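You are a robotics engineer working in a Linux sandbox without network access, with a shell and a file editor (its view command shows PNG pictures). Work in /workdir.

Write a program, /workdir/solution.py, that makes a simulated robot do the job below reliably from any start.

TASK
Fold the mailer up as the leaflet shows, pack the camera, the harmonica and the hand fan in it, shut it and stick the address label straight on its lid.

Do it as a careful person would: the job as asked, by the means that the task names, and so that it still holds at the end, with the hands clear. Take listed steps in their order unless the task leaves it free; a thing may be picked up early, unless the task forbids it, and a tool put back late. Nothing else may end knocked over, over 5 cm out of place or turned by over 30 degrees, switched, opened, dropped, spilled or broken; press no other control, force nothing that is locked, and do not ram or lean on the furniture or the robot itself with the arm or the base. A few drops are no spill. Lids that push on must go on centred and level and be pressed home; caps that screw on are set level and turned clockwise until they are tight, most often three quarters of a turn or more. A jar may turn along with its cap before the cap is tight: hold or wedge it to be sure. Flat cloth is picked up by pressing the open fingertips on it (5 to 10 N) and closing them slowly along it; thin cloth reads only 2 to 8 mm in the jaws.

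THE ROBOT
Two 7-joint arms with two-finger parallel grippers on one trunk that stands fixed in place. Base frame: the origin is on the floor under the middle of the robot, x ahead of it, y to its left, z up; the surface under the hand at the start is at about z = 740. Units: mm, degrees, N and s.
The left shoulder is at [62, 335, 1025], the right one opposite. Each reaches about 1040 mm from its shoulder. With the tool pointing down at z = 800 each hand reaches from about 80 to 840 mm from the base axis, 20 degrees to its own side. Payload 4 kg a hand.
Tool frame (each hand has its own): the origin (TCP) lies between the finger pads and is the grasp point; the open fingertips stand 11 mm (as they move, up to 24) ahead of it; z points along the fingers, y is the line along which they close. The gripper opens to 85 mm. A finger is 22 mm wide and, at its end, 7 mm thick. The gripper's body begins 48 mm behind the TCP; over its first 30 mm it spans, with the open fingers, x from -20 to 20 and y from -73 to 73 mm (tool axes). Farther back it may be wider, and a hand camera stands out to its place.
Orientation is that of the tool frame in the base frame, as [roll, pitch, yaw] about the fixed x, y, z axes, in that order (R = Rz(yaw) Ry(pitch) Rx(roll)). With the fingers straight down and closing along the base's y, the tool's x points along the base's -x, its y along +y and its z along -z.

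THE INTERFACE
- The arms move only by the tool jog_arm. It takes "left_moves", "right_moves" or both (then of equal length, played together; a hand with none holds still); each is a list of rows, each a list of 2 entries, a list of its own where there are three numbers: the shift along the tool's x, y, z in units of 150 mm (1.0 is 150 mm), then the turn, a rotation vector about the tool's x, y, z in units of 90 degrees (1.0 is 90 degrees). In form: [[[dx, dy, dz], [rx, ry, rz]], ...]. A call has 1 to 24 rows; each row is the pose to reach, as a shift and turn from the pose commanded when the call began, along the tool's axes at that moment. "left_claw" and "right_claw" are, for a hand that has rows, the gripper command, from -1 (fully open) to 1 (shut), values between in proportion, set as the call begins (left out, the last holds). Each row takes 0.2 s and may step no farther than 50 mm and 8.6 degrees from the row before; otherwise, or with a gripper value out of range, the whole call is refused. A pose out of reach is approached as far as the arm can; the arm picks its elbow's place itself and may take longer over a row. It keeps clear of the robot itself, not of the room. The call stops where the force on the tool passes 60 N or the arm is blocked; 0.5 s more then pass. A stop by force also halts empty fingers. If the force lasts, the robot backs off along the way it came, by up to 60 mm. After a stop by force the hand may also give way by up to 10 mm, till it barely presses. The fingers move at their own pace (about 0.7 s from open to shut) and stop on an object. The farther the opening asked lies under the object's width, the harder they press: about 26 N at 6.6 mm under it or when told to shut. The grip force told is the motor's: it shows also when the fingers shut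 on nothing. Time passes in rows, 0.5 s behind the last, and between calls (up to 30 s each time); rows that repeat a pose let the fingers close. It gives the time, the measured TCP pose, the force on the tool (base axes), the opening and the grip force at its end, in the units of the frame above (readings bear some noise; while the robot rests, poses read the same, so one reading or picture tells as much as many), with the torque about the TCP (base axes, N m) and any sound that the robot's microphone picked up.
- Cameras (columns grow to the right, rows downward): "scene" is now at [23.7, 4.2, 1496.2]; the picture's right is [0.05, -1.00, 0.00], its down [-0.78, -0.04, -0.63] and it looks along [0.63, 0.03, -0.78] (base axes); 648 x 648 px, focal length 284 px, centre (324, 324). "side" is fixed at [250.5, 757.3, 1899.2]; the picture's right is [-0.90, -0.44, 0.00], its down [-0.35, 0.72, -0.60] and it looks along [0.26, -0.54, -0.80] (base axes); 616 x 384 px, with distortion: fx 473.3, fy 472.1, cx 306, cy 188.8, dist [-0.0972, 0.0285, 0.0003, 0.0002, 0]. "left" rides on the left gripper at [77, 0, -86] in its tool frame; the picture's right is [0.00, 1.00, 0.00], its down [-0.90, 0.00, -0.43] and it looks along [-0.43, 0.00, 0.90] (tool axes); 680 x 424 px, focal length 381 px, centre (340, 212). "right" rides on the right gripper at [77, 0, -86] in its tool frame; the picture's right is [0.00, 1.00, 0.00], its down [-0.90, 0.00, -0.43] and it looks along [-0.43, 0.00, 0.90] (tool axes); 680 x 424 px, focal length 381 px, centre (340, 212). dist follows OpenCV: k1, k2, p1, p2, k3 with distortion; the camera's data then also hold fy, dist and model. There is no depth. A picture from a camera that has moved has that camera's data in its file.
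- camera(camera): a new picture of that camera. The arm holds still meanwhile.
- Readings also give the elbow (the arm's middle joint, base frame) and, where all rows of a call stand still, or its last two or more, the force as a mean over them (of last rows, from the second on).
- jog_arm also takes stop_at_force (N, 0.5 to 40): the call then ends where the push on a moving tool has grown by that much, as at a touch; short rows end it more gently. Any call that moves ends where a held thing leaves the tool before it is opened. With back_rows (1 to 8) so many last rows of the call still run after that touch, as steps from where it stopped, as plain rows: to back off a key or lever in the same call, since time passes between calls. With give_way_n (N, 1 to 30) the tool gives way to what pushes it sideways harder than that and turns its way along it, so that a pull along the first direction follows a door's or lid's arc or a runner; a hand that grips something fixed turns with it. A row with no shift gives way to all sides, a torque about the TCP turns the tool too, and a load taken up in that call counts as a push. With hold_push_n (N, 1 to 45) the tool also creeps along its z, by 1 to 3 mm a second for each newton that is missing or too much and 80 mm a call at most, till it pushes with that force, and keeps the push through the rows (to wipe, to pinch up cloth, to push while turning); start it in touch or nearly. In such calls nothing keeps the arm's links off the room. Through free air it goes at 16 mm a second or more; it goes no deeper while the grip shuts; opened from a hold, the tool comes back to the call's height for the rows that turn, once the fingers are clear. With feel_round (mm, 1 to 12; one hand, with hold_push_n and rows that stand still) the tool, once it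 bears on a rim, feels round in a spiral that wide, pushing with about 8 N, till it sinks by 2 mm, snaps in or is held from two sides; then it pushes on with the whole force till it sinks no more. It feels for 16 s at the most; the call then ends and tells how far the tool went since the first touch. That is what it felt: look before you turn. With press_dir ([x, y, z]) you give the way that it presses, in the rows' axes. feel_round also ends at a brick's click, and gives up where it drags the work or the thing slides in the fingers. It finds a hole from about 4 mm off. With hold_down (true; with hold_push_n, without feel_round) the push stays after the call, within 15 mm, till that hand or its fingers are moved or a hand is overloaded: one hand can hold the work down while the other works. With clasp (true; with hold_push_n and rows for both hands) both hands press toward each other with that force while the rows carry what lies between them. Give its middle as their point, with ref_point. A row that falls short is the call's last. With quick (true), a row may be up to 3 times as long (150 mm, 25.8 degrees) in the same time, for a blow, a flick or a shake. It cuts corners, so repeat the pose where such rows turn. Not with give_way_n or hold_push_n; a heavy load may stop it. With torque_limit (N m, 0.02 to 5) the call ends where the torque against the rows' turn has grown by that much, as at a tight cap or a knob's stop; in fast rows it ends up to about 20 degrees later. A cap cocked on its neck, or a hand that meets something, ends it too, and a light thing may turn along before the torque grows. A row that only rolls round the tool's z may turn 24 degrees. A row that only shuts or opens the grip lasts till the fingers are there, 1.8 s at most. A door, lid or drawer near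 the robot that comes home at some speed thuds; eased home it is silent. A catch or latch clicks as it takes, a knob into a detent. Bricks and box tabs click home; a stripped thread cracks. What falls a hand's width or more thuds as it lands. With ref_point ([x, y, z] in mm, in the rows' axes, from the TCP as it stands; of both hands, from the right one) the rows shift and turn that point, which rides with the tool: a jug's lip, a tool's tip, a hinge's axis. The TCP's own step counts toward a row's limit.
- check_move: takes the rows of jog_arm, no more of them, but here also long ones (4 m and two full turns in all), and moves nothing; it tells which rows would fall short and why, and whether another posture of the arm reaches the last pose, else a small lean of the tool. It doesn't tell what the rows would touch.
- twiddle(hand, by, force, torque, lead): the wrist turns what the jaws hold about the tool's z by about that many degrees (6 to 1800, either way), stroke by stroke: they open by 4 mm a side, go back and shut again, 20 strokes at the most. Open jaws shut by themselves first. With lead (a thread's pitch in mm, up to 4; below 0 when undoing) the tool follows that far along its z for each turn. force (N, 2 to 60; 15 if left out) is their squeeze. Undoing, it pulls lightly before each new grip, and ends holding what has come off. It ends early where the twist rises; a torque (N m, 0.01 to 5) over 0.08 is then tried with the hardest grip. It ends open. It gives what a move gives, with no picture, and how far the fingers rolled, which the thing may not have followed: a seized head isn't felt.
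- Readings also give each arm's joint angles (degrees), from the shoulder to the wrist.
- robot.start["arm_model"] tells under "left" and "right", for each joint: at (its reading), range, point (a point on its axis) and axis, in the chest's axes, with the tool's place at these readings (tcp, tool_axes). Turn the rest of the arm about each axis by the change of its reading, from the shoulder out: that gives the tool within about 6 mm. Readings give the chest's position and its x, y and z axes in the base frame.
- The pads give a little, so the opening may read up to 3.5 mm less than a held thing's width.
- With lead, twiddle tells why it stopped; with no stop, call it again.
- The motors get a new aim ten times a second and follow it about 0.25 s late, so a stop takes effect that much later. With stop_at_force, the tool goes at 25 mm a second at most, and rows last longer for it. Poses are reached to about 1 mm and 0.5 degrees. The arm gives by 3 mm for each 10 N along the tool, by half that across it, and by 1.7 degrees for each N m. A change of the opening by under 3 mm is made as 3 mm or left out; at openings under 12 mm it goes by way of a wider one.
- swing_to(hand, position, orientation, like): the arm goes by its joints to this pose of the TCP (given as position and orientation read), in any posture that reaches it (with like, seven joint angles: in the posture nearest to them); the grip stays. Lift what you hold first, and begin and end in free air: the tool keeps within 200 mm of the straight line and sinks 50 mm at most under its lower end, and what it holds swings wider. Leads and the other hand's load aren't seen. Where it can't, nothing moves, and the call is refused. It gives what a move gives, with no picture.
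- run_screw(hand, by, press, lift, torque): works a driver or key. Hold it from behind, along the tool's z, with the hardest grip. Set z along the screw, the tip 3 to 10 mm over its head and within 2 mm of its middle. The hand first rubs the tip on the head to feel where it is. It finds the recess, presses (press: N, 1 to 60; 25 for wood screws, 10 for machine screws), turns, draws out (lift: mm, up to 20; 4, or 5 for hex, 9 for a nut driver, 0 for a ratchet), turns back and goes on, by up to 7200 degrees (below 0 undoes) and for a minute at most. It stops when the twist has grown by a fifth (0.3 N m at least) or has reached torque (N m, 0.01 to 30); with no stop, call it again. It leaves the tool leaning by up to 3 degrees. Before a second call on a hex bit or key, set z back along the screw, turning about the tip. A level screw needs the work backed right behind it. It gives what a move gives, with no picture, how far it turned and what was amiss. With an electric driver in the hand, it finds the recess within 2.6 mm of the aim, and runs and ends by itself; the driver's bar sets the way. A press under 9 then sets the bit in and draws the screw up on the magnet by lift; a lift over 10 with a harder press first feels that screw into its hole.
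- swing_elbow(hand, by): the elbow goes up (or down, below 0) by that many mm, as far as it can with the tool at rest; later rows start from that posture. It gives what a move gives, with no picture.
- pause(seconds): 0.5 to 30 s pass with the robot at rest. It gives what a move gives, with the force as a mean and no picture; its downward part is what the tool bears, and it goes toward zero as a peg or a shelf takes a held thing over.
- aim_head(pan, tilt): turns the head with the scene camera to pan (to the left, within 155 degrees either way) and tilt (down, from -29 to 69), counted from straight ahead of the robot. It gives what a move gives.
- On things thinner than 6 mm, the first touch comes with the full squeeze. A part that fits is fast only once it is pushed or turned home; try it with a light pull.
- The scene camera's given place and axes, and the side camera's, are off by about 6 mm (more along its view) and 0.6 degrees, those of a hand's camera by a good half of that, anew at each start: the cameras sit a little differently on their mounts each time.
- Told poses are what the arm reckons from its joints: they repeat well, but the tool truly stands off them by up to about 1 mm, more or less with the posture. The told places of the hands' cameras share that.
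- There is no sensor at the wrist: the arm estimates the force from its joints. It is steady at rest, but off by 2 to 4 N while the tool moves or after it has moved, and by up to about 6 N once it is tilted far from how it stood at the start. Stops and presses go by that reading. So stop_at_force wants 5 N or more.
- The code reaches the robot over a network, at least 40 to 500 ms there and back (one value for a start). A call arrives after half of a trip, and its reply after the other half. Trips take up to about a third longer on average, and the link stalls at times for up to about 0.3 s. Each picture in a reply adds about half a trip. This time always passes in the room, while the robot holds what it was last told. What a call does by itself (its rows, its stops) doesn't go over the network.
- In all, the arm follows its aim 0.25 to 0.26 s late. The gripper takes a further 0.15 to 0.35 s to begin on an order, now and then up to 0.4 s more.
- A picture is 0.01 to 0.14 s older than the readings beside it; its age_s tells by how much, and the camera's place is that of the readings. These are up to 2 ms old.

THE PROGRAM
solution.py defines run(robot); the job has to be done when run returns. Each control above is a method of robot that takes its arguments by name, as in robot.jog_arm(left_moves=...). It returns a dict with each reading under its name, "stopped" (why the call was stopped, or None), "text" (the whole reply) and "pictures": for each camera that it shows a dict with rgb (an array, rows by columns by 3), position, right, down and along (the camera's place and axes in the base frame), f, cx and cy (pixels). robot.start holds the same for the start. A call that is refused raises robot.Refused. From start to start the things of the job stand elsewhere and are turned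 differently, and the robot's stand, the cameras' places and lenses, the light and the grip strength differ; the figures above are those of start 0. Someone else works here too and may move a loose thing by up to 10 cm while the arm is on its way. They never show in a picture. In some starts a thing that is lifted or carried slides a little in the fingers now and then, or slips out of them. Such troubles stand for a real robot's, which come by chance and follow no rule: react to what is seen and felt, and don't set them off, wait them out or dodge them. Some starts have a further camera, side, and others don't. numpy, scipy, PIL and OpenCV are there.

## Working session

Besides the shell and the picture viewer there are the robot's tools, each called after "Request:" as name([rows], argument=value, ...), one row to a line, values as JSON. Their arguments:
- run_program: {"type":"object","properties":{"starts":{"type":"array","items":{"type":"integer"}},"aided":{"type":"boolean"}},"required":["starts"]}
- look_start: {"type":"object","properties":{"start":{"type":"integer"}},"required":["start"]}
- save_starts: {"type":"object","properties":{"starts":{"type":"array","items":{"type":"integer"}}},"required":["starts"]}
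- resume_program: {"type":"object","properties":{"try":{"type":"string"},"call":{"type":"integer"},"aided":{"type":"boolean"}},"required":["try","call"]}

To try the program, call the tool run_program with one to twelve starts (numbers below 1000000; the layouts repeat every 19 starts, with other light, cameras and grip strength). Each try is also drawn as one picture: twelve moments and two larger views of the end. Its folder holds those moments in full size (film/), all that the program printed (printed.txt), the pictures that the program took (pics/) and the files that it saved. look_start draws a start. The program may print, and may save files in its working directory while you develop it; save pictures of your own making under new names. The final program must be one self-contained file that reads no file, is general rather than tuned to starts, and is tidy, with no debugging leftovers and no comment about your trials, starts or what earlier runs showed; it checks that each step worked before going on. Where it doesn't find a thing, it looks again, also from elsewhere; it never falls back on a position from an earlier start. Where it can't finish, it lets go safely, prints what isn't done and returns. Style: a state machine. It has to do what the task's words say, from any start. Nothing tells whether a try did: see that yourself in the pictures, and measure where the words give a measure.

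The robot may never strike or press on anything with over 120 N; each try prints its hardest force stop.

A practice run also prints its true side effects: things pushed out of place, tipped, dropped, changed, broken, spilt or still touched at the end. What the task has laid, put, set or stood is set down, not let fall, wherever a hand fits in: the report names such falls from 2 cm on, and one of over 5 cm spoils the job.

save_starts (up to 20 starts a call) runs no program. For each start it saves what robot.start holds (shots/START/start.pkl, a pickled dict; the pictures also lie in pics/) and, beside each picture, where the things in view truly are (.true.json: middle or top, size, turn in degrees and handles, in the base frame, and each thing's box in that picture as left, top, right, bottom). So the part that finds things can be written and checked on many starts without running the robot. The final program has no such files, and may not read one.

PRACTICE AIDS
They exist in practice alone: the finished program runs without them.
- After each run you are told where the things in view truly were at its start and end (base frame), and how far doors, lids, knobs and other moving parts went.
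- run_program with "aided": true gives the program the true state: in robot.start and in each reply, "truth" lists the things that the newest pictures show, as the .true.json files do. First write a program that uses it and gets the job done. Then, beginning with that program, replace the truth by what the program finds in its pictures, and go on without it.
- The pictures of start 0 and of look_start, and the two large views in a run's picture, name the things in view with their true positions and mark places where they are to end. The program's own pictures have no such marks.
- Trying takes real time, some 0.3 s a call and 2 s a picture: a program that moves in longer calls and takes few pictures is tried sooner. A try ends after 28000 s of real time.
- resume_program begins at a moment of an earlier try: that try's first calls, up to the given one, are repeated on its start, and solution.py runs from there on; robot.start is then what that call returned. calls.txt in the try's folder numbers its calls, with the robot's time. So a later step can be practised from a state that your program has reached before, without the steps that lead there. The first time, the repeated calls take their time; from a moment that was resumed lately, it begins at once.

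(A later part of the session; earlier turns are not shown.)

View /workdir/v/a.png

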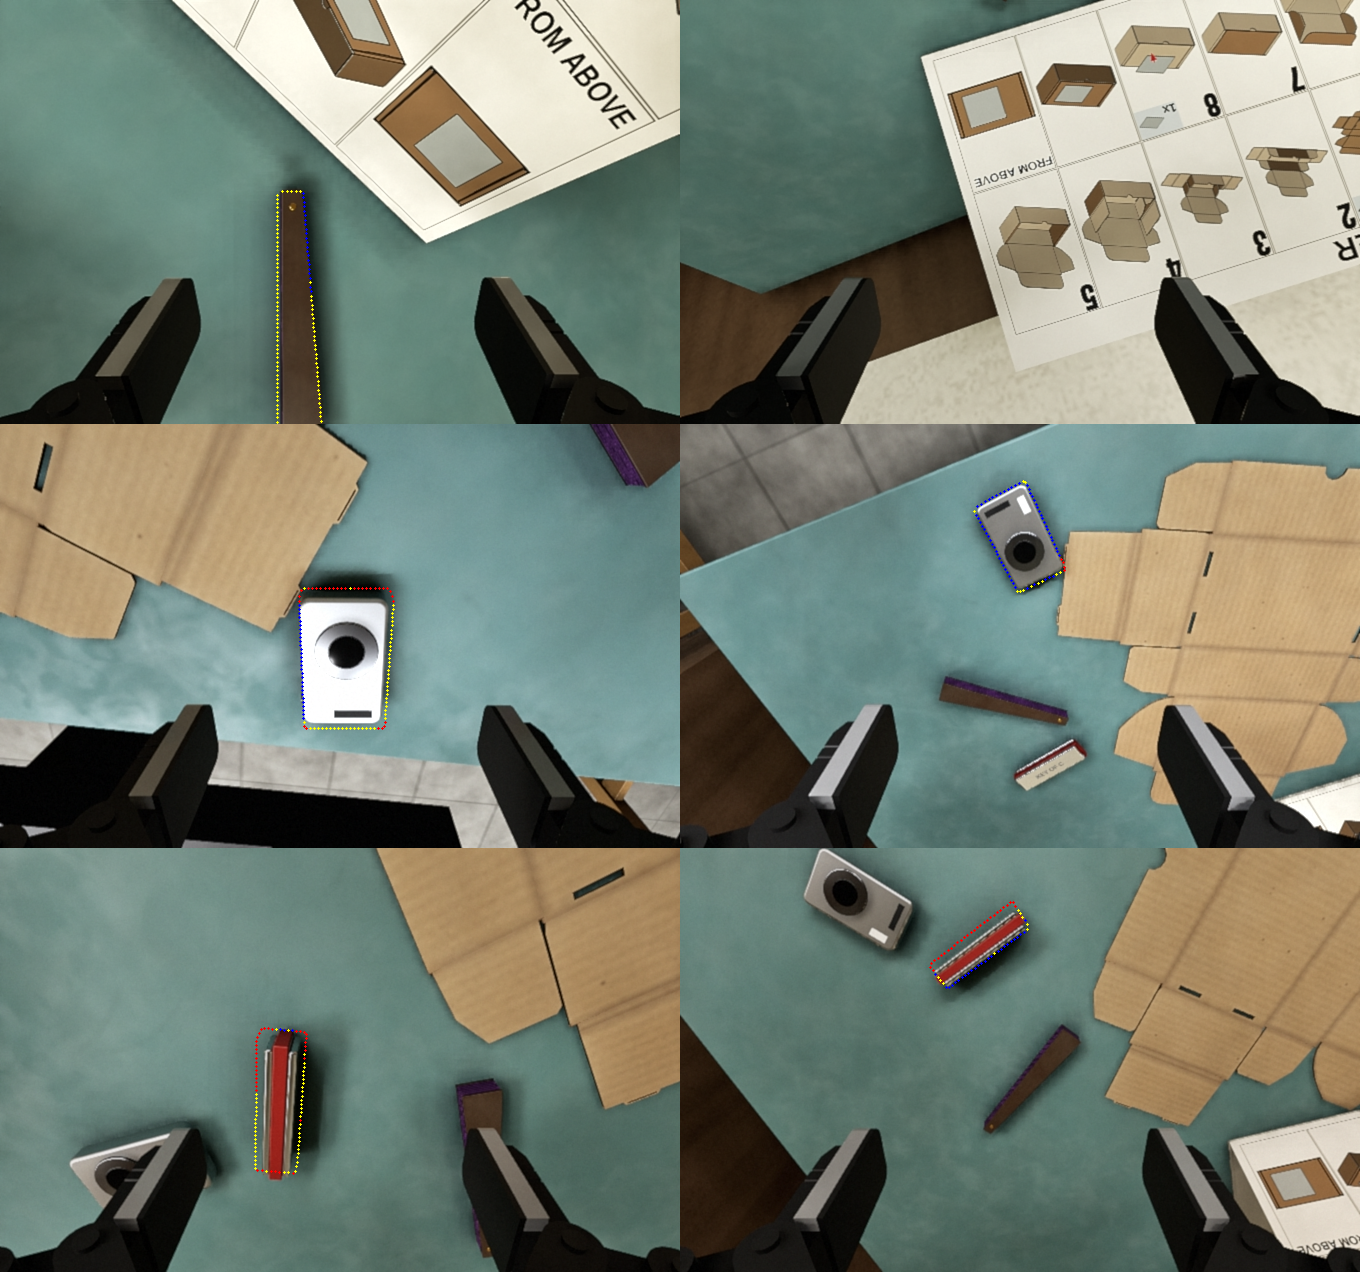

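```bash
cd /workdir; wc -l src/*.py; cat src/a_base.py src/b_arms.py
```

```text
  227 src/a_base.py
  131 src/b_arms.py
  258 src/c_eyes.py
  207 src/d_poses.py
  656 src/e_job.py
 1479 total
"""Folds a mailer, packs three things in it, shuts it and labels it. Units are mm, degrees, N and s."""
import math
import re
from collections import Counter

import cv2
import numpy as np
from scipy.spatial.transform import Rotation

TABLE = 740.0
LEFT, RIGHT = 1, -1
HAND = {LEFT: "left", RIGHT: "right"}
DOWN = np.diag([-1.0, 1.0, -1.0])
UP = np.array([0.0, 0.0, 1.0])


class Trouble(Exception):
    """A step did not work out."""


# ---------------------------------------------------------------------------------------------------- geometry

def sin(degrees):
    return math.sin(math.radians(degrees))


def cos(degrees):
    return math.cos(math.radians(degrees))


def azimuth(vector):
    return math.degrees(math.atan2(vector[1], vector[0]))


def wrap(degrees, period=360.0):
    return (degrees + period / 2) % period - period / 2


def turn(vector):
    """Rotation matrix of a rotation vector."""
    return cv2.Rodrigues(np.radians(np.array(vector, float)))[0]


def spin_between(axes, other):
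    return Rotation.from_matrix(axes.T @ other).as_rotvec(degrees=True)


def attitude(yaw, lean=0.0, toward=0.0):
    """Fingers down and turned by yaw, then the wrist leant toward an azimuth."""
    return turn([-lean * sin(toward), lean * cos(toward), 0]) @ turn([0, 0, yaw]) @ DOWN


def split_attitude(axes, side):
    """Yaw, within the range of that arm's wrist, and the lean as a rotation vector."""
    back = -axes[:, 2]
    across = math.hypot(back[0], back[1])
    tilt = np.array([-back[1], back[0], 0]) * math.degrees(math.atan2(across, back[2])) / max(across, 1e-9)
    yaw = azimuth((turn(-tilt) @ axes @ DOWN)[:, 0])
    return side * ((side * yaw + 45) % 360 - 45), tilt


def tip_reach(opening):
    """How far the fingertips stand ahead of the TCP."""
    return math.sqrt(57.5 ** 2 - (opening / 2 - 5.7) ** 2) - 33


def backed(pose, distance):
    """A tool pose drawn back along its fingers."""
    return pose[0] - distance * pose[1][:, 2], pose[1]


def raised(pose, height):
    return pose[0] + height * UP, pose[1]


def cuboid(length, width, low, high):
    return np.array([(a * length / 2, b * width / 2, z) for a in (-1, 1) for b in (-1, 1) for z in (low, high)])


TIP = (0.0, 0.0, tip_reach(0))


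class Frame:
    """Axes on the table: u ahead, v to the left (to the right when mirrored), z up."""

    def __init__(self, x, y, yaw, side=LEFT):
        self.origin = np.array([x, y, TABLE])
        self.yaw = yaw
        self.side = side
        self.axes = turn([0, 0, yaw])

    @classmethod
    def of(cls, thing, side=LEFT):
        return cls(thing["x"], thing["y"], thing["yaw"], side)

    def mirrored(self, side):
        return Frame(self.origin[0], self.origin[1], self.yaw, side)

    def way(self, vectors):
        return (np.asarray(vectors, float) * [1, self.side, 1]) @ self.axes.T

    def place(self, points):
        return self.origin + self.way(points)

    def local(self, points):
        return (np.asarray(points) - self.origin) @ self.axes * [1, self.side, 1]

    def pose(self, point, yaw=0.0, lean=0.0, toward=0.0, ref=TIP):
        """The tool pose that puts the tool's point ref on the given point."""
        axes = self.axes @ attitude(self.side * yaw, lean, self.side * toward)
        return self.place(point) - axes @ [ref[0], self.side * ref[1], ref[2]], axes

    def pinch(self, tip, to_wrist, to_camera):
        """The tool pose with the shut fingertips at a point, given the ways to the wrist and to the camera."""
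        z, x = -self.way(to_wrist), self.way(to_camera)
        return self.place(tip) - TIP[2] * z, np.column_stack([x, np.cross(z, x), z])

    def touch(self, spot, yaw, lean=0.0, toward=0.0, gap=0.0):
        """The tool pose in which the shut fingertips touch a face, given as a point and its normal."""
        point, normal = spot
        across = np.abs(normal @ attitude(yaw, lean, toward))[:2] @ [11.0, 7.3]
        return self.pose(point + normal * (across + gap), yaw, lean, toward)

    def swung(self, pose, point, vector):
        """A tool pose turned about a point, by a rotation vector in these axes."""
        spin, pivot = turn(self.side * self.way(vector)), self.place(point)
        return pivot + spin @ (pose[0] - pivot), spin @ pose[1]


ROOM = Frame(0, 0, 0)


# ---------------------------------------------------------------------------------------------------- the things
# The mailer's frame lies in the middle of its base, with u toward the lid. Paired panels are given for the left side.

CARD = 3.0
# Each panel's parent, the sheet axis (0 is u, 1 is v) that crosses its crease, and the crease's place on that axis.
CREASES = {
    "front": ("base", 0, -64.0), "back": ("base", 0, 64.0), "lid": ("back", 0, 133.0), "flap": ("lid", 0, 257.3),
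    "front_ear": ("front", 1, 100.0), "back_ear": ("back", 1, 100.0), "wing": ("lid", 1, 92.4),
    "outer": ("base", 1, 103.2), "top": ("outer", 1, 172.3), "inner": ("top", 1, 179.2),
}
OUTLINES = {
    "base": [(-64, 103.2), (64, 103.2)],
    "front": [(-132, 100), (-64, 100)],
    "back": [(64, 100), (133, 100)],
    "lid": [(133, 92.4), (257.3, 92.4)],
    "flap": [(257.3, 87.5), (300, 87.5), (310, 84.8), (317.3, 77.5), (320, 67.5)],
    "front_ear": [(-67, 100), (-131, 100), (-128.5, 136), (-115, 160.3), (-67, 160.3)],
    "back_ear": [(67, 100), (131, 100), (128.5, 136), (115, 160.3), (67, 160.3)],
    "wing": [(135, 92.4), (137, 101), (142, 113), (149, 122.5), (160, 133.5), (188.5, 152.4), (230, 152.4), (251, 92.4)],
    "outer": [(-66, 103.2), (66, 103.2), (66, 172.3), (-66, 172.3)],
    "top": [(-60, 172.3), (60, 172.3), (60, 179.2), (-60, 179.2)],
    "inner": [(-60, 179.2), (60, 179.2), (60, 246), (-60, 246)],
}
PAIRED = [panel for panel, crease in CREASES.items() if crease[1] == 1]
# A crease's angle is kept under its panel's name, or under (name, side) where the panel is paired.
FOLDS = [panel for panel in CREASES if panel not in PAIRED] + [(panel, side) for panel in PAIRED for side in HAND]

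# Length, width in the middle and height of each thing to pack, and by what share its ends are wider and narrower.
ITEMS = {"camera": (92, 54, 20), "harmonica": (100, 28, 19), "hand fan": (160, 20, 17)}
TAPER = {"camera": 0.0, "harmonica": 0.0, "hand fan": 0.33}
LABEL = (90, 100)
FEEDER_TOP = 75.0
LID_TOP = 72.0


def folded(panel, points, angles):
    """Where points of the flat sheet get to when the creases are bent by these angles."""
    points = np.array(points, float)
    while panel != "base":
        parent, axis, place = CREASES[panel]
        bend = angles.get(panel, 0.0) * np.sign(place)
        pivot = np.eye(3)[axis] * place + UP * CARD / 2
        points = (points - pivot) @ turn([bend, 0, 0] if axis else [0, -bend, 0]).T + pivot
        panel = parent
    return points


def outside(panel, u, v, **angles):
    """A point on a panel's outer face, and the normal there."""
    point, behind = folded(panel, [(u, v, 0.0), (u, v, 1.0)], angles)
    return point, point - behind


def mailer_shape(mailer):
    """The corners of each panel, in the base frame."""
    parts = []
    for panel, outline in OUTLINES.items():
        across = (1,) if panel in PAIRED else (1, -1)
        corners = [(u, sign * v, z) for u, v in outline for sign in across for z in (0, CARD)]
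        for side in HAND if panel in PAIRED else [LEFT]:
            angles = {name: mailer[(name, side) if name in PAIRED else name] for name in CREASES}
            parts.append(Frame.of(mailer, side).place(folded(panel, corners, angles)))
    return parts


def block_shape(length, width, low, high):
    return lambda thing: [Frame.of(thing).place(cuboid(length, width, low, high))]


def item_shape(name):
    length, width, height = ITEMS[name]
    corners = cuboid(length, width, 0, height)
    corners[:, 1] *= 1 + TAPER[name] * np.sign(corners[:, 0])
    return lambda thing: [Frame.of(thing).place(corners)]


def held_label_shape(hand):
    """The label hanging straight from a tool pose, by where on it the fingertips are and the slant of the fingers."""
    def shape(hold):
        tip, to_wrist, to_camera = hand[0] + hand[1] @ TIP, -hand[1][:, 2], hand[1][:, 0]
        to_tab = sin(hold["slant"]) * to_camera - cos(hold["slant"]) * to_wrist
        to_left = sin(hold["slant"]) * to_wrist + cos(hold["slant"]) * to_camera
        corners = cuboid(*LABEL, 0, 0)[::2, :2] - [hold["along"], hold["across"]]
        return [tip + corners @ [to_tab, to_left]]
    return shape


def finger_shape(hand, opening):
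    """Roughly, the two fingers of a tool pose."""
    tip, inner = tip_reach(opening), opening / 2
    slices = ((tip + 3, 14, inner - 2, inner + 11), (tip - 36, 16, inner - 4, inner + 26), (-50, 23, 0, 78))
    return [hand[0] + np.array([(a * x, b * y, z) for z, x, *ys in pair for y in ys for a in (-1, 1)]) @ hand[1].T
            for b in (-1, 1) for pair in (slices[:2], slices[1:])]


# ---------------------------------------------------------------------------------------------------- moving

EASY_JOINTS = [-60.0, 40.0, -85.0, 88.0, 30.0, 85.0, 135.0]


class Arms:
    """Moves the two hands, named by their side, through poses (position, axes) in the base frame."""

    def __init__(self, robot):
        self.robot = robot
        self.reading = robot.start
        self.aim = {side: self.pose(side) for side in HAND}
        self.clicks = 0

    def read(self, side, what):
        return np.array(self.reading[f"{HAND[side]}_{what}"], float)

    def pose(self, side):
        axes = Rotation.from_euler("xyz", self.read(side, "orientation"), degrees=True).as_matrix()
        return self.read(side, "position"), axes

    def force(self, side):
        return self.read(side, "contact_force")

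    def opening(self, side):
        return float(self.read(side, "grip_width"))

    def call(self, control, **arguments):
        try:
            reply = getattr(self.robot, control)(**arguments)
        except self.robot.Refused as refusal:
            self.aim = {side: self.pose(side) for side in HAND}
            raise Trouble(f"{control} was refused: {refusal}") from refusal
        self.reading = {**self.reading, **reply}
        self.clicks += " ".join(re.findall(r"heard:.*", reply["text"])).count("click")
        return reply

    def steps(self, side, way, step, swing):
        poses = []
        start, axes = self.aim[side]
        for goal, goal_axes in way:
            spin = spin_between(axes, goal_axes)
            count = max(1, math.ceil(max(np.linalg.norm(goal - start) / step, np.linalg.norm(spin) / swing) - 1e-6))
            poses += [(start + (goal - start) * i / count, axes @ turn(spin * i / count)) for i in range(1, count + 1)]
            start, axes = goal, goal_axes
        return poses

    def rows(self, side, poses):
        start, axes = self.aim[side]
        return [[((p - start) @ axes / 150).tolist(), (spin_between(axes, r) / 90).tolist()] for p, r in poses]

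    def move(self, ways, grips=None, step=45.0, swing=8.4, carrying=False, **options):
        """Plays each hand's poses, together, and tells whether a touch that was asked for ended them early."""
        grips = dict(grips or {})
        ways = {side: ways.get(side) or [self.aim[side]] for side in {*ways, *grips}}
        setbacks = 0
        while ways:
            if setbacks > 3:
                raise Trouble("a hand could not reach its pose")
            paths = {side: self.steps(side, way, step, swing) for side, way in ways.items()}
            length = min(24, max(map(len, paths.values())))
            order = {HAND[side] + "_moves": self.rows(side, (path + path[-1:] * length)[:length])
                     for side, path in paths.items()}
            order.update({HAND[side] + "_claw": max(-1.0, 1 - width / 42.5) for side, width in grips.items()})
            grips = {}
            stopped = self.call("jog_arm", **order, **options)["stopped"]
            if stopped:
                ways = {side: [aim] for side, aim in self.aim.items()}
                self.aim = {side: self.pose(side) for side in HAND}
                if "left the tool" in stopped and not carrying:
                    row = int(re.search(r"row (\d+)", stopped + " row 1").group(1))
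                    ways.update({side: path[row - 1:] or path[-1:] for side, path in paths.items()})
                    setbacks += 1
                    continue
                if "stop_at_force" in options and "left the tool" not in stopped:
                    return True
                raise Trouble(stopped)
            self.aim.update({side: path[:length][-1] for side, path in paths.items()})
            short = [side for side in paths if self.fell_short(side)]
            self.aim.update({side: self.pose(side) for side in short})
            setbacks += bool(short)
            ways = {side: path[length:] or path[-1:] for side, path in paths.items() if path[length:] or side in short}
        return False

    def fell_short(self, side):
        (position, axes), (aim, aim_axes) = self.pose(side), self.aim[side]
        load = np.linalg.norm(self.force(side))
        twist = np.linalg.norm(spin_between(axes, aim_axes))
        return np.linalg.norm(position - aim) > 5 + 0.8 * load or twist > 3 + 0.15 * load

    def go(self, side, *poses, grip=None, **options):
        return self.move({side: list(poses)}, {} if grip is None else {side: grip}, **options)

    def grip(self, side, width):
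        self.go(side, grip=width)
        return self.opening(side)

    def back_off(self, side, distance, **options):
        self.go(side, backed(self.aim[side], distance), **options)

    def lift(self, side, height, **options):
        self.go(side, raised(self.aim[side], height), **options)

    def route(self, side, goal, height):
        """Up to a height over the table, across while turning, and down to the goal."""
        start, axes = self.aim[side]
        a, b = (np.array([p[0], p[1], max(p[2], TABLE + height)]) for p in (start, goal[0]))
        (yaw_a, tilt_a), (yaw_b, tilt_b) = split_attitude(axes, side), split_attitude(goal[1], side)
        spin = math.hypot(yaw_b - yaw_a, np.linalg.norm(tilt_b - tilt_a))
        count = max(1, math.ceil(max(np.linalg.norm(b - a) / 44, spin / 8)))
        way = [(a + (b - a) * k, turn(tilt_a + (tilt_b - tilt_a) * k) @ attitude(yaw_a + (yaw_b - yaw_a) * k))
               for k in np.linspace(0, 1, count + 1)]
        return way + [goal]

    def travel(self, goals, height, grips=None, **options):
        self.move({side: self.route(side, goal, height) for side, goal in goals.items()}, grips, **options)

    def swing(self, side, pose):
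        """Goes to a pose by the joints, into the posture that leaves the wrist the most room."""
        angles = Rotation.from_matrix(pose[1]).as_euler("xyz", degrees=True)
        self.call("swing_to", hand=HAND[side], position=pose[0].tolist(), orientation=angles.tolist(), like=EASY_JOINTS)
        self.aim[side] = self.pose(side)

    def wound_up(self, side):
        """Whether a hand that points down and ahead does so with its wrist flipped or turned the long way round."""
        return min(self.read(side, "joint angles")[5:]) < 0

    def wait(self, seconds):
        self.call("pause", seconds=seconds)
```

```bash
cd /workdir; cat src/c_eyes.py
```

```text
# ---------------------------------------------------------------------------------------------------- seeing

CAMERAS = ("scene", "left", "right")
# The map of the table that pictures are laid on: the size of a cell, the first cell's place, and cells along x and y.
CELL, MAP_CORNER, MAP_SIZE = 4.0, np.array([100.0, -760.0]), (250, 380)


def ramp(values, low, high):
    return np.clip((values - low) / (high - low), 0, 1).astype(np.float32)


def sample(layer, pixels):
    """A layer's values at an array of pixels; nothing (NaN) outside of it."""
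    pixels = pixels.astype(np.float32)
    return cv2.remap(layer, pixels[..., 0], pixels[..., 1], cv2.INTER_LINEAR, borderValue=math.nan)


def cover(shape, parts):
    """The mask that convex parts cover, each given by its corners in pixels."""
    mask = np.zeros(shape, np.float32)
    for corners in parts:
        cv2.fillConvexPoly(mask, cv2.convexHull(np.rint(np.clip(corners, -9e3, 9e3) * 16).astype(np.int32)), 1, shift=4)
    return mask


def map_cells(points):
    """The places of points on the map, as column and row."""
    return ((points[..., :2] - MAP_CORNER) / CELL)[..., ::-1]


def map_points(height):
    rows, columns = np.indices(MAP_SIZE)
    return np.dstack([MAP_CORNER[0] + CELL * rows, MAP_CORNER[1] + CELL * columns, np.full(MAP_SIZE, TABLE + height)])


def best_match(evidence, shape, yaws, rim):
    """The score and place of a shape that covers the most evidence on the map, with the least of it round about."""
    best = (-math.inf, None)
    half = int((np.linalg.norm(np.vstack(shape({"x": 0, "y": 0, "yaw": 0}))[:, :2], axis=1).max() + rim) / CELL) + 2
    padded = cv2.copyMakeBorder(np.nan_to_num(evidence), *[half] * 4, cv2.BORDER_CONSTANT, value=0)
    for yaw in yaws:
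        inner = cover((2 * half + 1,) * 2, [part[:, 1::-1] / CELL + half for part in shape({"x": 0, "y": 0, "yaw": yaw})])
        ring = cv2.dilate(inner, cv2.getStructuringElement(cv2.MORPH_ELLIPSE, (2 * int(rim / CELL) + 1,) * 2)) - inner
        scores = cv2.matchTemplate(padded, inner / inner.sum() - ring / ring.sum(), cv2.TM_CCORR) / 2
        _, score, _, (column, row) = cv2.minMaxLoc(scores)
        if score > best[0]:
            best = score, {"x": MAP_CORNER[0] + CELL * row, "y": MAP_CORNER[1] + CELL * column, "yaw": float(yaw)}
    return best


class View:
    """A picture, sorted by colour into layers from 0 to 1."""

    def __init__(self, camera, picture):
        self.camera = camera
        self.position = np.array(picture["position"], float)
        self.axes = np.column_stack([picture[name] for name in ("right", "down", "along")])
        self.focal, self.centre = picture["f"], np.array([picture["cx"], picture["cy"]]) - 0.5
        rgb = cv2.GaussianBlur(np.asarray(picture["rgb"], np.float32), (0, 0), 0.7) + 4
        green, blue = np.log(rgb[..., 1] / rgb[..., 0]), np.log(rgb[..., 2] / rgb[..., 1])
        teal = (green > 0.14) & (np.abs(blue) < 0.22)
        tint = (np.median(green[teal]), np.median(blue[teal])) if teal.mean() > 0.02 else (0.27, -0.06)
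        green, blue = green - tint[0], blue - tint[1]
        self.size = green.shape
        self.table = ramp(green, -0.27, -0.03) * ramp(blue, 0.35, 0.2)
        self.card = ramp(green, -0.28, -0.38) * ramp(blue, -0.08, -0.18)
        self.white = ramp(green, -0.08, -0.2) * ramp(blue, -0.2, -0.08) * ramp(rgb.min(axis=2), 70, 130)
        self.other = 1 - self.table
        # For each kind of thing, a layer that falls across its rim and one that confirms it just within.
        self.rims = {"card": (ramp(green, 0, -0.44), self.card),
                     "item": (self.other, self.other),
                     "label": (self.white, self.white)}

    def hide(self, mask):
        """Keeps the masked pixels from being taken for an item."""
        self.other[mask > 0] = math.nan

    def project(self, points, mounts):
        error = np.array([mounts[self.camera, k] for k in range(6)])
        seen = ((points - self.position) @ self.axes - error[:3]) @ turn(error[3:])
        return self.centre + self.focal * seen[..., :2] / np.maximum(seen[..., 2:], 1.0)

    def rim_points(self, parts):
        """Points along the outline of convex parts in pixels: weights on the parts' corners, and outward normals."""
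        pixels, weights, normals, start = np.vstack(parts), [], [], 0
        for corners in parts:
            hull = start + cv2.convexHull(corners.astype(np.float32), returnPoints=False)[:, 0]
            start += len(corners)
            for a, b in zip(hull, np.roll(hull, -1)):
                along = pixels[b] - pixels[a]
                count = min(60, int(np.linalg.norm(along) / 4))
                for share in (np.arange(count) + 0.5) / max(count, 1):
                    weights.append(np.zeros(len(pixels)))
                    weights[-1][[a, b]] = 1 - share, share
                    normals.append(np.array([along[1], -along[0]]) / np.linalg.norm(along))
        weights, normals = np.reshape(weights, (-1, len(pixels))), np.reshape(normals, (-1, 2))
        if not len(weights):
            return weights, normals
        beyond = (weights @ pixels)[:, None] + normals[:, None] * [[2.0], [4.5]]
        free = sample(cover(self.size, parts), beyond).max(axis=1) < 0.5
        return weights[free], normals[free]

    def rim_gaps(self, kind, points, normals, reach):
        """How many pixels outside of each point a rim of that kind is seen; NaN where there is none."""
        offsets = np.arange(-int(reach) - 4, int(reach) + 5.0)
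        falling, within = (sample(layer, points[:, None] + normals[:, None] * offsets[:, None]) for layer in self.rims[kind])
        falling, within = (np.lib.stride_tricks.sliding_window_view(p, 9, axis=1) for p in (falling, within))
        high, low = falling[..., 1:3].mean(axis=2), falling[..., 6:8].mean(axis=2)
        usable = (high - low > 0.55) & (low < 0.25) & (within[..., :3].max(axis=2) > 0.6)
        merit = np.where(usable, falling[..., 3] - falling[..., 5] - 0.4 * np.abs(offsets[4:-4]) / reach, -9)
        pick = np.arange(len(points)), merit.argmax(axis=1)
        shares = np.clip((falling[pick][:, 2:7] - low[pick][:, None]) / np.maximum(high - low, 0.1)[pick][:, None], 0, 1)
        return np.where(usable[pick], offsets[4:-4][pick[1]] + shares.sum(axis=1) - 2.5, math.nan)


class Eyes:
    """Takes pictures and fits shapes to them. A thing is a dict of the values that its shape depends on."""

    def __init__(self, arms):
        self.arms = arms
        self.mounts = {(camera, k): 0.0 for camera in CAMERAS for k in range(6)}

    def view(self, camera):
        view = View(camera, self.arms.call("camera", camera=camera)["pictures"][camera])
        for side in HAND:
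            if HAND[side] == camera:
                view.hide(self.silhouette(view, finger_shape(self.arms.pose(side), self.arms.opening(side))))
        return view

    def silhouette(self, view, parts):
        return cover(view.size, [view.project(part, self.mounts) for part in parts])

    def on_map(self, view, layer, height):
        return sample(layer, view.project(map_points(height), self.mounts))

    def fit(self, views, kind, shape, thing, spreads, reaches=(14, 9, 6, 4, 3, 3)):
        """Adjusts the values named in spreads till the shape's outline lies on the rims in the views.

        Gives the thing and the share of its outline that was found. The cameras' mounts may be among the values."""
        values, names = {**self.mounts, **thing}, list(spreads)
        first = np.array([values[name] for name in names], float)
        prior = np.diag([spreads[name] ** -2.0 for name in names])
        now, found = first.copy(), 0.0
        for reach in reaches:
            values.update(zip(names, now))
            parts = shape(values)
            trials = [{**values, name: values[name] + 0.05} for name in names]
            moved = [np.vstack(parts if name in self.mounts else shape(trial)) for name, trial in zip(names, trials)]
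            matrix, vector, hits = prior.copy(), prior @ (first - now), [0.0]
            for view in views:
                projected = [view.project(part, values) for part in parts]
                weights, normals = view.rim_points(projected)
                if not len(weights):
                    continue
                pixels = np.vstack(projected)
                scale = view.focal / np.linalg.norm(np.vstack(parts).mean(axis=0) - view.position)
                gaps = view.rim_gaps(kind, weights @ pixels, normals, reach * scale + 1)
                seen, noise = np.isfinite(gaps), math.hypot(0.5, scale)
                slopes = np.array([(weights @ (view.project(corners, trial) - pixels) * normals).sum(axis=1) / 0.05
                                   for corners, trial in zip(moved, trials)])[:, seen]
                trust = 1 / (1 + (gaps[seen] / (noise * reach / 3)) ** 2) / noise ** 2
                matrix += slopes * trust @ slopes.T
                vector += slopes * trust @ gaps[seen]
                hits += list(np.abs(gaps) < 2 * noise)
            now += np.linalg.solve(matrix, vector)
            found = float(np.mean(hits))
        values.update(zip(names, now))
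        self.mounts = {name: values[name] for name in self.mounts}
        return {name: values[name] for name in thing}, found

    def find_blank(self, view):
        """The flat mailer, or None."""
        flat = dict.fromkeys(FOLDS, 0.0)
        evidence = self.on_map(view, 2 * view.card - 1, 0)
        score, place = best_match(evidence, lambda thing: mailer_shape({**flat, **thing}), range(-180, 180, 4), 24)
        if score < 0.5:
            return None
        return self.fit([view], "card", mailer_shape, {**flat, **place}, {"x": 10, "y": 10, "yaw": 4})[0]

    def bare_table(self, view, parts):
        """The cells of the map where the table is bare, or would be without these parts."""
        table = np.nan_to_num(self.on_map(view, view.table, 0)) > 0.5
        top = cover(MAP_SIZE, [np.argwhere(cv2.erode(np.uint8(table), np.ones((5, 5))))[:, ::-1]]) > 0
        hidden = self.on_map(view, cv2.dilate(self.silhouette(view, parts), np.ones((7, 7))), 0) > 0
        return table | hidden & top

    def find_label(self, view):
        """The label on its feeder, or None. All of it is white but for its print and a band along its far edge."""
        white = np.nan_to_num(self.on_map(view, view.white, FEEDER_TOP))
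        evidence = 2 * cv2.morphologyEx(white, cv2.MORPH_CLOSE, np.ones((7, 7))) - 1
        plain = cuboid(LABEL[0] - 20, LABEL[1], 0, 0) - [10, 0, 0]
        score, place = best_match(evidence, lambda thing: [Frame.of(thing).place(plain)], range(-75, 76, 3), 20)
        if score < 0.7:
            return None
        shape = block_shape(*LABEL, FEEDER_TOP, FEEDER_TOP)
        return self.fit([view], "label", shape, place, {"x": 8, "y": 8, "yaw": 4}, (8, 6, 4, 3, 3))[0]

    def likeness(self, view, name, place):
        """Up to 1: how well an item there covers something that has bare table at its sides and beyond its ends."""
        length, width, height = ITEMS[name]
        sizes = ((length + 10, width + 14), (length + 32, width / 2), (length, width + 36))
        blocks = [item_shape(name)(place)] + [block_shape(*size, 0, height)(place) for size in sizes]
        corners = view.project(blocks[2][0], self.mounts)
        if corners.min() < 0 or np.any(corners >= view.size[::-1]):
            return 0.0
        body, margin, ends, sides = (self.silhouette(view, block) > 0 for block in blocks)
        around = [np.nan_to_num(view.other[mask & ~margin], nan=0.2) for mask in (ends, sides)]
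        return float(np.nan_to_num(view.other[body]).mean() - sum(a.sum() / max(1, len(a)) for a in around))

    def find_item(self, view, name):
        """An item lying on the table, or None."""
        length, width, height = ITEMS[name]
        evidence = np.nan_to_num(self.on_map(view, 2 * view.other - 1, height / 2))
        best = (0.76, None)
        for _ in range(4):
            score, rough = best_match(evidence, block_shape(length + 6, width + 6, 0, 0), range(-90, 90, 6), 14)
            if score < 0.35:
                break
            for half_turn in (0, 180) if TAPER[name] else (0,):
                place = {**rough, "yaw": rough["yaw"] + half_turn}
                place = self.fit([view], "item", item_shape(name), place, {"x": 8, "y": 8, "yaw": 6}, (10, 6, 4, 3, 3))[0]
                best = max(best, (self.likeness(view, name, place), place), key=lambda entry: entry[0])
            evidence *= 1 - cover(MAP_SIZE, [map_cells(block_shape(length + 20, width + 20, 0, 0)(rough)[0])])
        return best[1]

    def calibrate(self, views, mailer):
        """Finds how the cameras sit on their mounts, from views of the flat mailer, and gives its true place."""
        spreads = {name: 4.0 if name[1] < 3 else 0.4 for name in self.mounts}
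        spreads.update({name: 1.7 * spread for name, spread in spreads.items() if name[0] == "scene"})
        spreads.update(x=30, y=30, yaw=5)
        return self.fit(views, "card", mailer_shape, mailer, spreads, (30, 24, 18, 12, 8, 5, 4, 3, 3))

    def follow(self, views, mailer, worked):
        """The mailer's place and angles now. The creases that were worked are searched over their whole range."""
        evidence = [view.card - view.table for view in views]
        areas = [(np.linalg.norm(Frame.of(mailer).origin - view.position) / view.focal) ** 2 for view in views]

        def merit(trial):
            parts = mailer_shape(trial)
            seen = sum(area * (layer * self.silhouette(view, parts)).sum()
                       for view, layer, area in zip(views, evidence, areas))
            return seen / len(views) - 4 * sum(abs(trial[name] - mailer[name]) for name in worked)

        best = mailer
        for size in (16, 8, 4):
            for name in worked:
                angles = [best[name], *range(-60 if name in ("lid", "flap") else 0, 125, 8)]
                best = max(({**best, name: angle} for angle in angles), key=merit)
            for _ in range(8):
                steps = [("x", size), ("y", size), ("yaw", size / 2)]
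                trials = [best] + [{**best, name: best[name] + sign * step} for name, step in steps for sign in (-1, 1)]
                best = max(trials, key=merit)
                if best is trials[0]:
                    break
        spreads = {"x": 10, "y": 10, "yaw": 5, **{name: 3 if name in worked else 0.7 for name in FOLDS}}
        return self.fit(views, "card", mailer_shape, best, spreads)
```

```bash
cd /workdir; cat src/d_poses.py
```

```text
# ---------------------------------------------------------------------------------------------------- poses
# Each takes the mailer's frame, mirrored for the right hand.

def pinch_front(box, v, angle, depth=27, lean=0):
    """Fingers on both faces of the front wall, which stands at an angle."""
    return box.swung(box.pose((-64, v, 69 - depth), 90, lean, 90), (-64, v, CARD / 2), (0, angle - 90, 0))


def under_front(box, angle, radius, lean, opening=38, up=0, height=0):
    """The open hand's near finger against the front wall's underside, so far up from its tip."""
    point = outside("front", -64 - radius, 35, front=angle)[0]
    return box.pose(point + height * UP, 90, lean, 180, (0, opening / 2, tip_reach(opening) - up))


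def behind_lid(box, angle, v=99):
    """Fingertips under the lid's wing, with the back wall at an angle."""
    radius, lean, toward = (np.interp(angle, [17, 40, 60, 90, 112, 140], row) for row in (
        [130, 130, 126, 120, 120, 120], [74, 76, 72, 60, 52, 40], [90, 82, 72, 65, 60, 60]))
    return box.touch(outside("back", 64 + radius, v, back=angle), 90, lean, toward)


def behind_front(box, angle, radius=57):
    spot = outside("front", -64 - radius, 35, front=angle)
    return box.touch(spot, 270, np.interp(angle, [70, 150], [20, 15]), 180)


def behind_front_ear(box, angle):
    return box.touch(outside("front_ear", -102, 144, front=90, front_ear=angle), 0, 15, 90)


def behind_back_ear(box, wall, angle, gap=0):
    """Fingertips behind the ear of the back wall, which stands at an angle and gives way a little."""
    spot = outside("back_ear", 100, 144, back=wall - np.interp(angle, [0, 40], [0, 6]), back_ear=angle)
    return box.touch(spot, 0, 55, np.interp(angle, [60, 150], [88, 112]), gap)


def behind_side(box, angle, yaw=90):
    """Fingertips behind the three panels of a side wall, which stand in line at an angle."""
    spot = outside("inner", -20 * angle / 90, 225, outer=angle)
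    return box.touch(spot, yaw, np.interp(angle, [35, 55, 90], [56, 58, 30]), np.interp(angle, [40, 90], [90, 105]))


def pinch_lid(box, depth=26, **angles):
    """Fingers on both faces of the lid's upper corner."""
    way = np.array([cos(55), sin(55), 0])
    tip = np.array([254, 90, CARD / 2]) - depth * way
    tip, wrist, camera = folded("lid", [tip, tip + way, tip + [way[1], -way[0], 0]], angles)
    return box.pinch(tip, wrist - tip, camera - tip)


def pinch_flap(box, lid, flap=0, depth=28):
    """Fingers on both faces of the tuck flap, with the back wall upright."""
    way = np.array([cos(25), sin(25), 0])
    tip = np.array([320 - depth, 35, CARD / 2])
    angles = {"back": 90, "lid": lid, "flap": flap}
    tip, wrist, camera = folded("flap", [tip, tip + way, tip + [way[1], -way[0], 0]], angles)
    return box.pinch(tip, wrist - tip, camera - tip)


def pinch_tab(frame, point, slope, slant):
    """Fingers on both faces of the label's near edge, which slopes up toward the robot.

    At a slant of 90 they lie along that edge, from the left; at 180 they come straight at it."""
    to_tab, to_left = np.array([-cos(slope), 0, sin(slope)]), np.array([0.0, 1.0, 0.0])
    return frame.pinch(point, sin(slant) * to_left - cos(slant) * to_tab, sin(slant) * to_tab + cos(slant) * to_left)


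def wrist_of(pose):
    return backed(pose, 309.5)[0]


def shoulder_of(side):
    return np.array([62.0, 335.0 * side, 1025.0])


def over(side, point, yaw, opening):
    """Fingertips at a point in the base frame, pointing down or leaning as little as the arm's reach asks for."""
    toward = azimuth(shoulder_of(side) - point)
    for lean in range(0, 45, 2):
        pose = ROOM.pose(ROOM.local(point), yaw, lean, toward, (0, 0, tip_reach(opening)))
        if np.linalg.norm(wrist_of(pose) - shoulder_of(side)) < 700:
            break
    return pose


def aside(side):
    """Where a hand is clear of the table and of the head's view."""
    return ROOM.mirrored(side).pose((440, 470, 300), 25)


def gripping_yaw(item):
    return wrap(item["yaw"] + 85, 180) - 85


def gripping(item, width):
    """The right hand's pose with its fingertips at both sides of an item, just off the table."""
    pose = over(RIGHT, np.array([item["x"], item["y"], TABLE + 50]), gripping_yaw(item), width)
    return raised(pose, 3 - 50 + np.abs(pose[1][2, :2]) @ [11, width / 2 + 7])


def peeling_angles(feeder):
    """The slant of the fingers on the label, and the steepest slope to lift it at, that suit the left arm."""
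    def cramped(angles):
        slant, steepest = angles
        poses = pinch_tab(feeder, (-37, 24, FEEDER_TOP), 0, slant), pinch_tab(feeder, (2, 24, FEEDER_TOP + 115), steepest, slant)
        spans = [np.linalg.norm(wrist_of(pose) - shoulder_of(LEFT)) for pose in poses]
        bend = math.degrees(math.acos((wrist_of(poses[0]) - shoulder_of(LEFT)) @ poses[0][1][:, 2] / spans[0]))
        hooked = bend + 0.11 * spans[0] - 195
        return max(0, max(spans) - 700) + max(0, 300 - min(spans)) + max(0, hooked) + 0.1 * (slant - steepest)
    return min(((slant, steepest) for slant in range(100, 150, 4) for steepest in range(60, 91, 5)), key=cramped)


# ---------------------------------------------------------------------------------------------------- planning

# Where the left hand goes lower than the feeder's top while the box is folded, in the mailer's frame.
LOW_HAND = [(-122, 135), (-49, 272), (-13, 300), (0, 307), (132, 298), (147, 205), (119, 130)]
# Where the right hand goes lower than an item's top.
LOWEST_HAND = [(150, -165), (150, -235), (226, -235), (226, -165)]


def along_outline(corners, spacing=20):
    corners = np.array(corners, float)[:, :2]
    ends = zip(corners, np.roll(corners, -1, axis=0))
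    return np.pad(np.vstack([np.linspace(a, b, 2 + int(math.dist(a, b) / spacing)) for a, b in ends]), ((0, 0), (0, 1)))


def room_map(free):
    """How far each cell of the map lies inside the free area; negative outside of it."""
    within, without = (cv2.distanceTransform(np.uint8(mask), cv2.DIST_L2, 5) for mask in (free, ~free))
    return CELL * (within - without)


def room_by(thing, length, width, points, shift=0):
    """How far points keep from a thing's footprint, whose middle may lie ahead of the thing's place."""
    gaps = np.abs(Frame.of(thing).local(points)[:, :2] - [shift, 0]) - [length / 2, width / 2]
    return np.min(np.linalg.norm(np.maximum(gaps, 0), axis=1) + np.minimum(gaps.max(axis=1), 0))


def room_by_feeder(label, points):
    return room_by(label, 140, 120, points, shift=27)


def sheet_points():
    """Points round the panels that stay on the table while the mailer is slid by its front wall."""
    half = np.vstack([along_outline(OUTLINES[panel]) for panel in ("flap", "wing", "back_ear", "outer", "inner")])
    return np.vstack([half, half * [1, -1, 1]])


def sliding_way(mailer, spot):
    return [{name: mailer[name] + share * (spot[name] - mailer[name]) for name in spot} for share in np.linspace(1, 0.1, 7)]


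def in_the_way(items, mailer, spot):
    """The names of the items that the mailer would meet on its way to a spot, or the hand that lifts its lid there."""
    sheet = sheet_points()
    swept = np.vstack([Frame.of(place).place(sheet) for place in sliding_way(mailer, spot)])
    swept = np.vstack([swept, Frame.of(spot).place(along_outline(LOWEST_HAND))])
    return [name for name, item in items.items() if room_by(item, *ITEMS[name][:2], swept) < 6]


def choose_spot(bare, mailer, label, items):
    """The place to fold the mailer on: room for the sheet and its way there, and both wrists within reach."""
    table_room, sheet, low_hand = room_map(bare), sheet_points(), along_outline(LOW_HAND)
    left, right = ROOM, ROOM.mirrored(RIGHT)
    poses = [(LEFT, pinch_front(left, 35, 132)), (LEFT, pinch_front(left, 35, 68)), (RIGHT, behind_front(right, 50, 62)),
             (RIGHT, backed(behind_lid(right, 17), 85)), (RIGHT, behind_lid(right, 48, 200)), (RIGHT, behind_lid(right, 142)),
             (RIGHT, pinch_lid(right, -25, back=60)), (RIGHT, pinch_lid(right, back=90, lid=-41))]
    poses += [(box.side, behind_back_ear(box, 65, angle)) for box in (left, right) for angle in (0, 150)]
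    wrists, shoulders = ROOM.local([wrist_of(pose) for _, pose in poses]), [shoulder_of(side) for side, _ in poses]

    def room(place):
        return np.nan_to_num(sample(table_room, map_cells(Frame.of(place).place(sheet))[None])).min()

    def cost(spot):
        spans = np.linalg.norm(Frame.of(spot).place(wrists) - shoulders, axis=1)
        total = 2 * max(0, spans.max() - 710) + 2 * max(0, 265 - spans.min()) + 3 * max(0, 14 - room(spot))
        total += 2 * max(0, 14 - room_by_feeder(label, Frame.of(spot).place(low_hand)))
        return total + 0.06 * math.hypot(spot["x"] - 455, spot["y"]) + 0.4 * abs(spot["yaw"])

    def way_cost(spot):
        squeeze = min(6, room(mailer)) - min(map(room, sliding_way(mailer, spot)))
        return 3 * max(0, squeeze) + 7 * len(in_the_way(items, mailer, spot))

    spots = [{"x": float(x), "y": float(y), "yaw": float(yaw)}
             for x in range(390, 521, 6) for y in range(-170, 71, 10) for yaw in range(-30, 16, 5)]
    return min(sorted(spots, key=cost)[:400], key=lambda spot: cost(spot) + way_cost(spot))


def free_place(bare, mailer, spot, items, name):
    """The nearest place for an item that is clear of the other items and of the mailer's way."""
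    parts = [part for place in [mailer, *sliding_way(mailer, spot)] for part in mailer_shape({**mailer, **place})]
    parts += [block_shape(*ITEMS[other][:2], 0, 0)(item)[0] for other, item in items.items() if other != name]
    parts += [Frame.of(spot).place(along_outline(LOWEST_HAND))]
    room = room_map(bare & (cover(MAP_SIZE, [map_cells(part) for part in parts]) == 0))
    points = map_points(0)[..., :2]
    costs = np.linalg.norm(points - [items[name]["x"], items[name]["y"]], axis=2)
    costs += 20 * np.maximum(0, ITEMS[name][0] / 2 + 35 - room) + 20 * np.maximum(0, points[..., 0] - 700)
    return points[np.unravel_index(costs.argmin(), MAP_SIZE)]


def closing_spot(spot, label):
    """The place to pack and shut the box on: straight ahead of the robot, as far as the feeder allows."""
    outline = along_outline(cuboid(180, 216, 0, 0)[[0, 2, 6, 4]])
    spots = [{"x": max(462.0, spot["x"] - 15), "y": float(y), "yaw": 0.0} for y in range(10, -61, -10)]
    return next((spot for spot in spots if room_by_feeder(label, Frame.of(spot).place(outline)) > 25), spots[-1])
```

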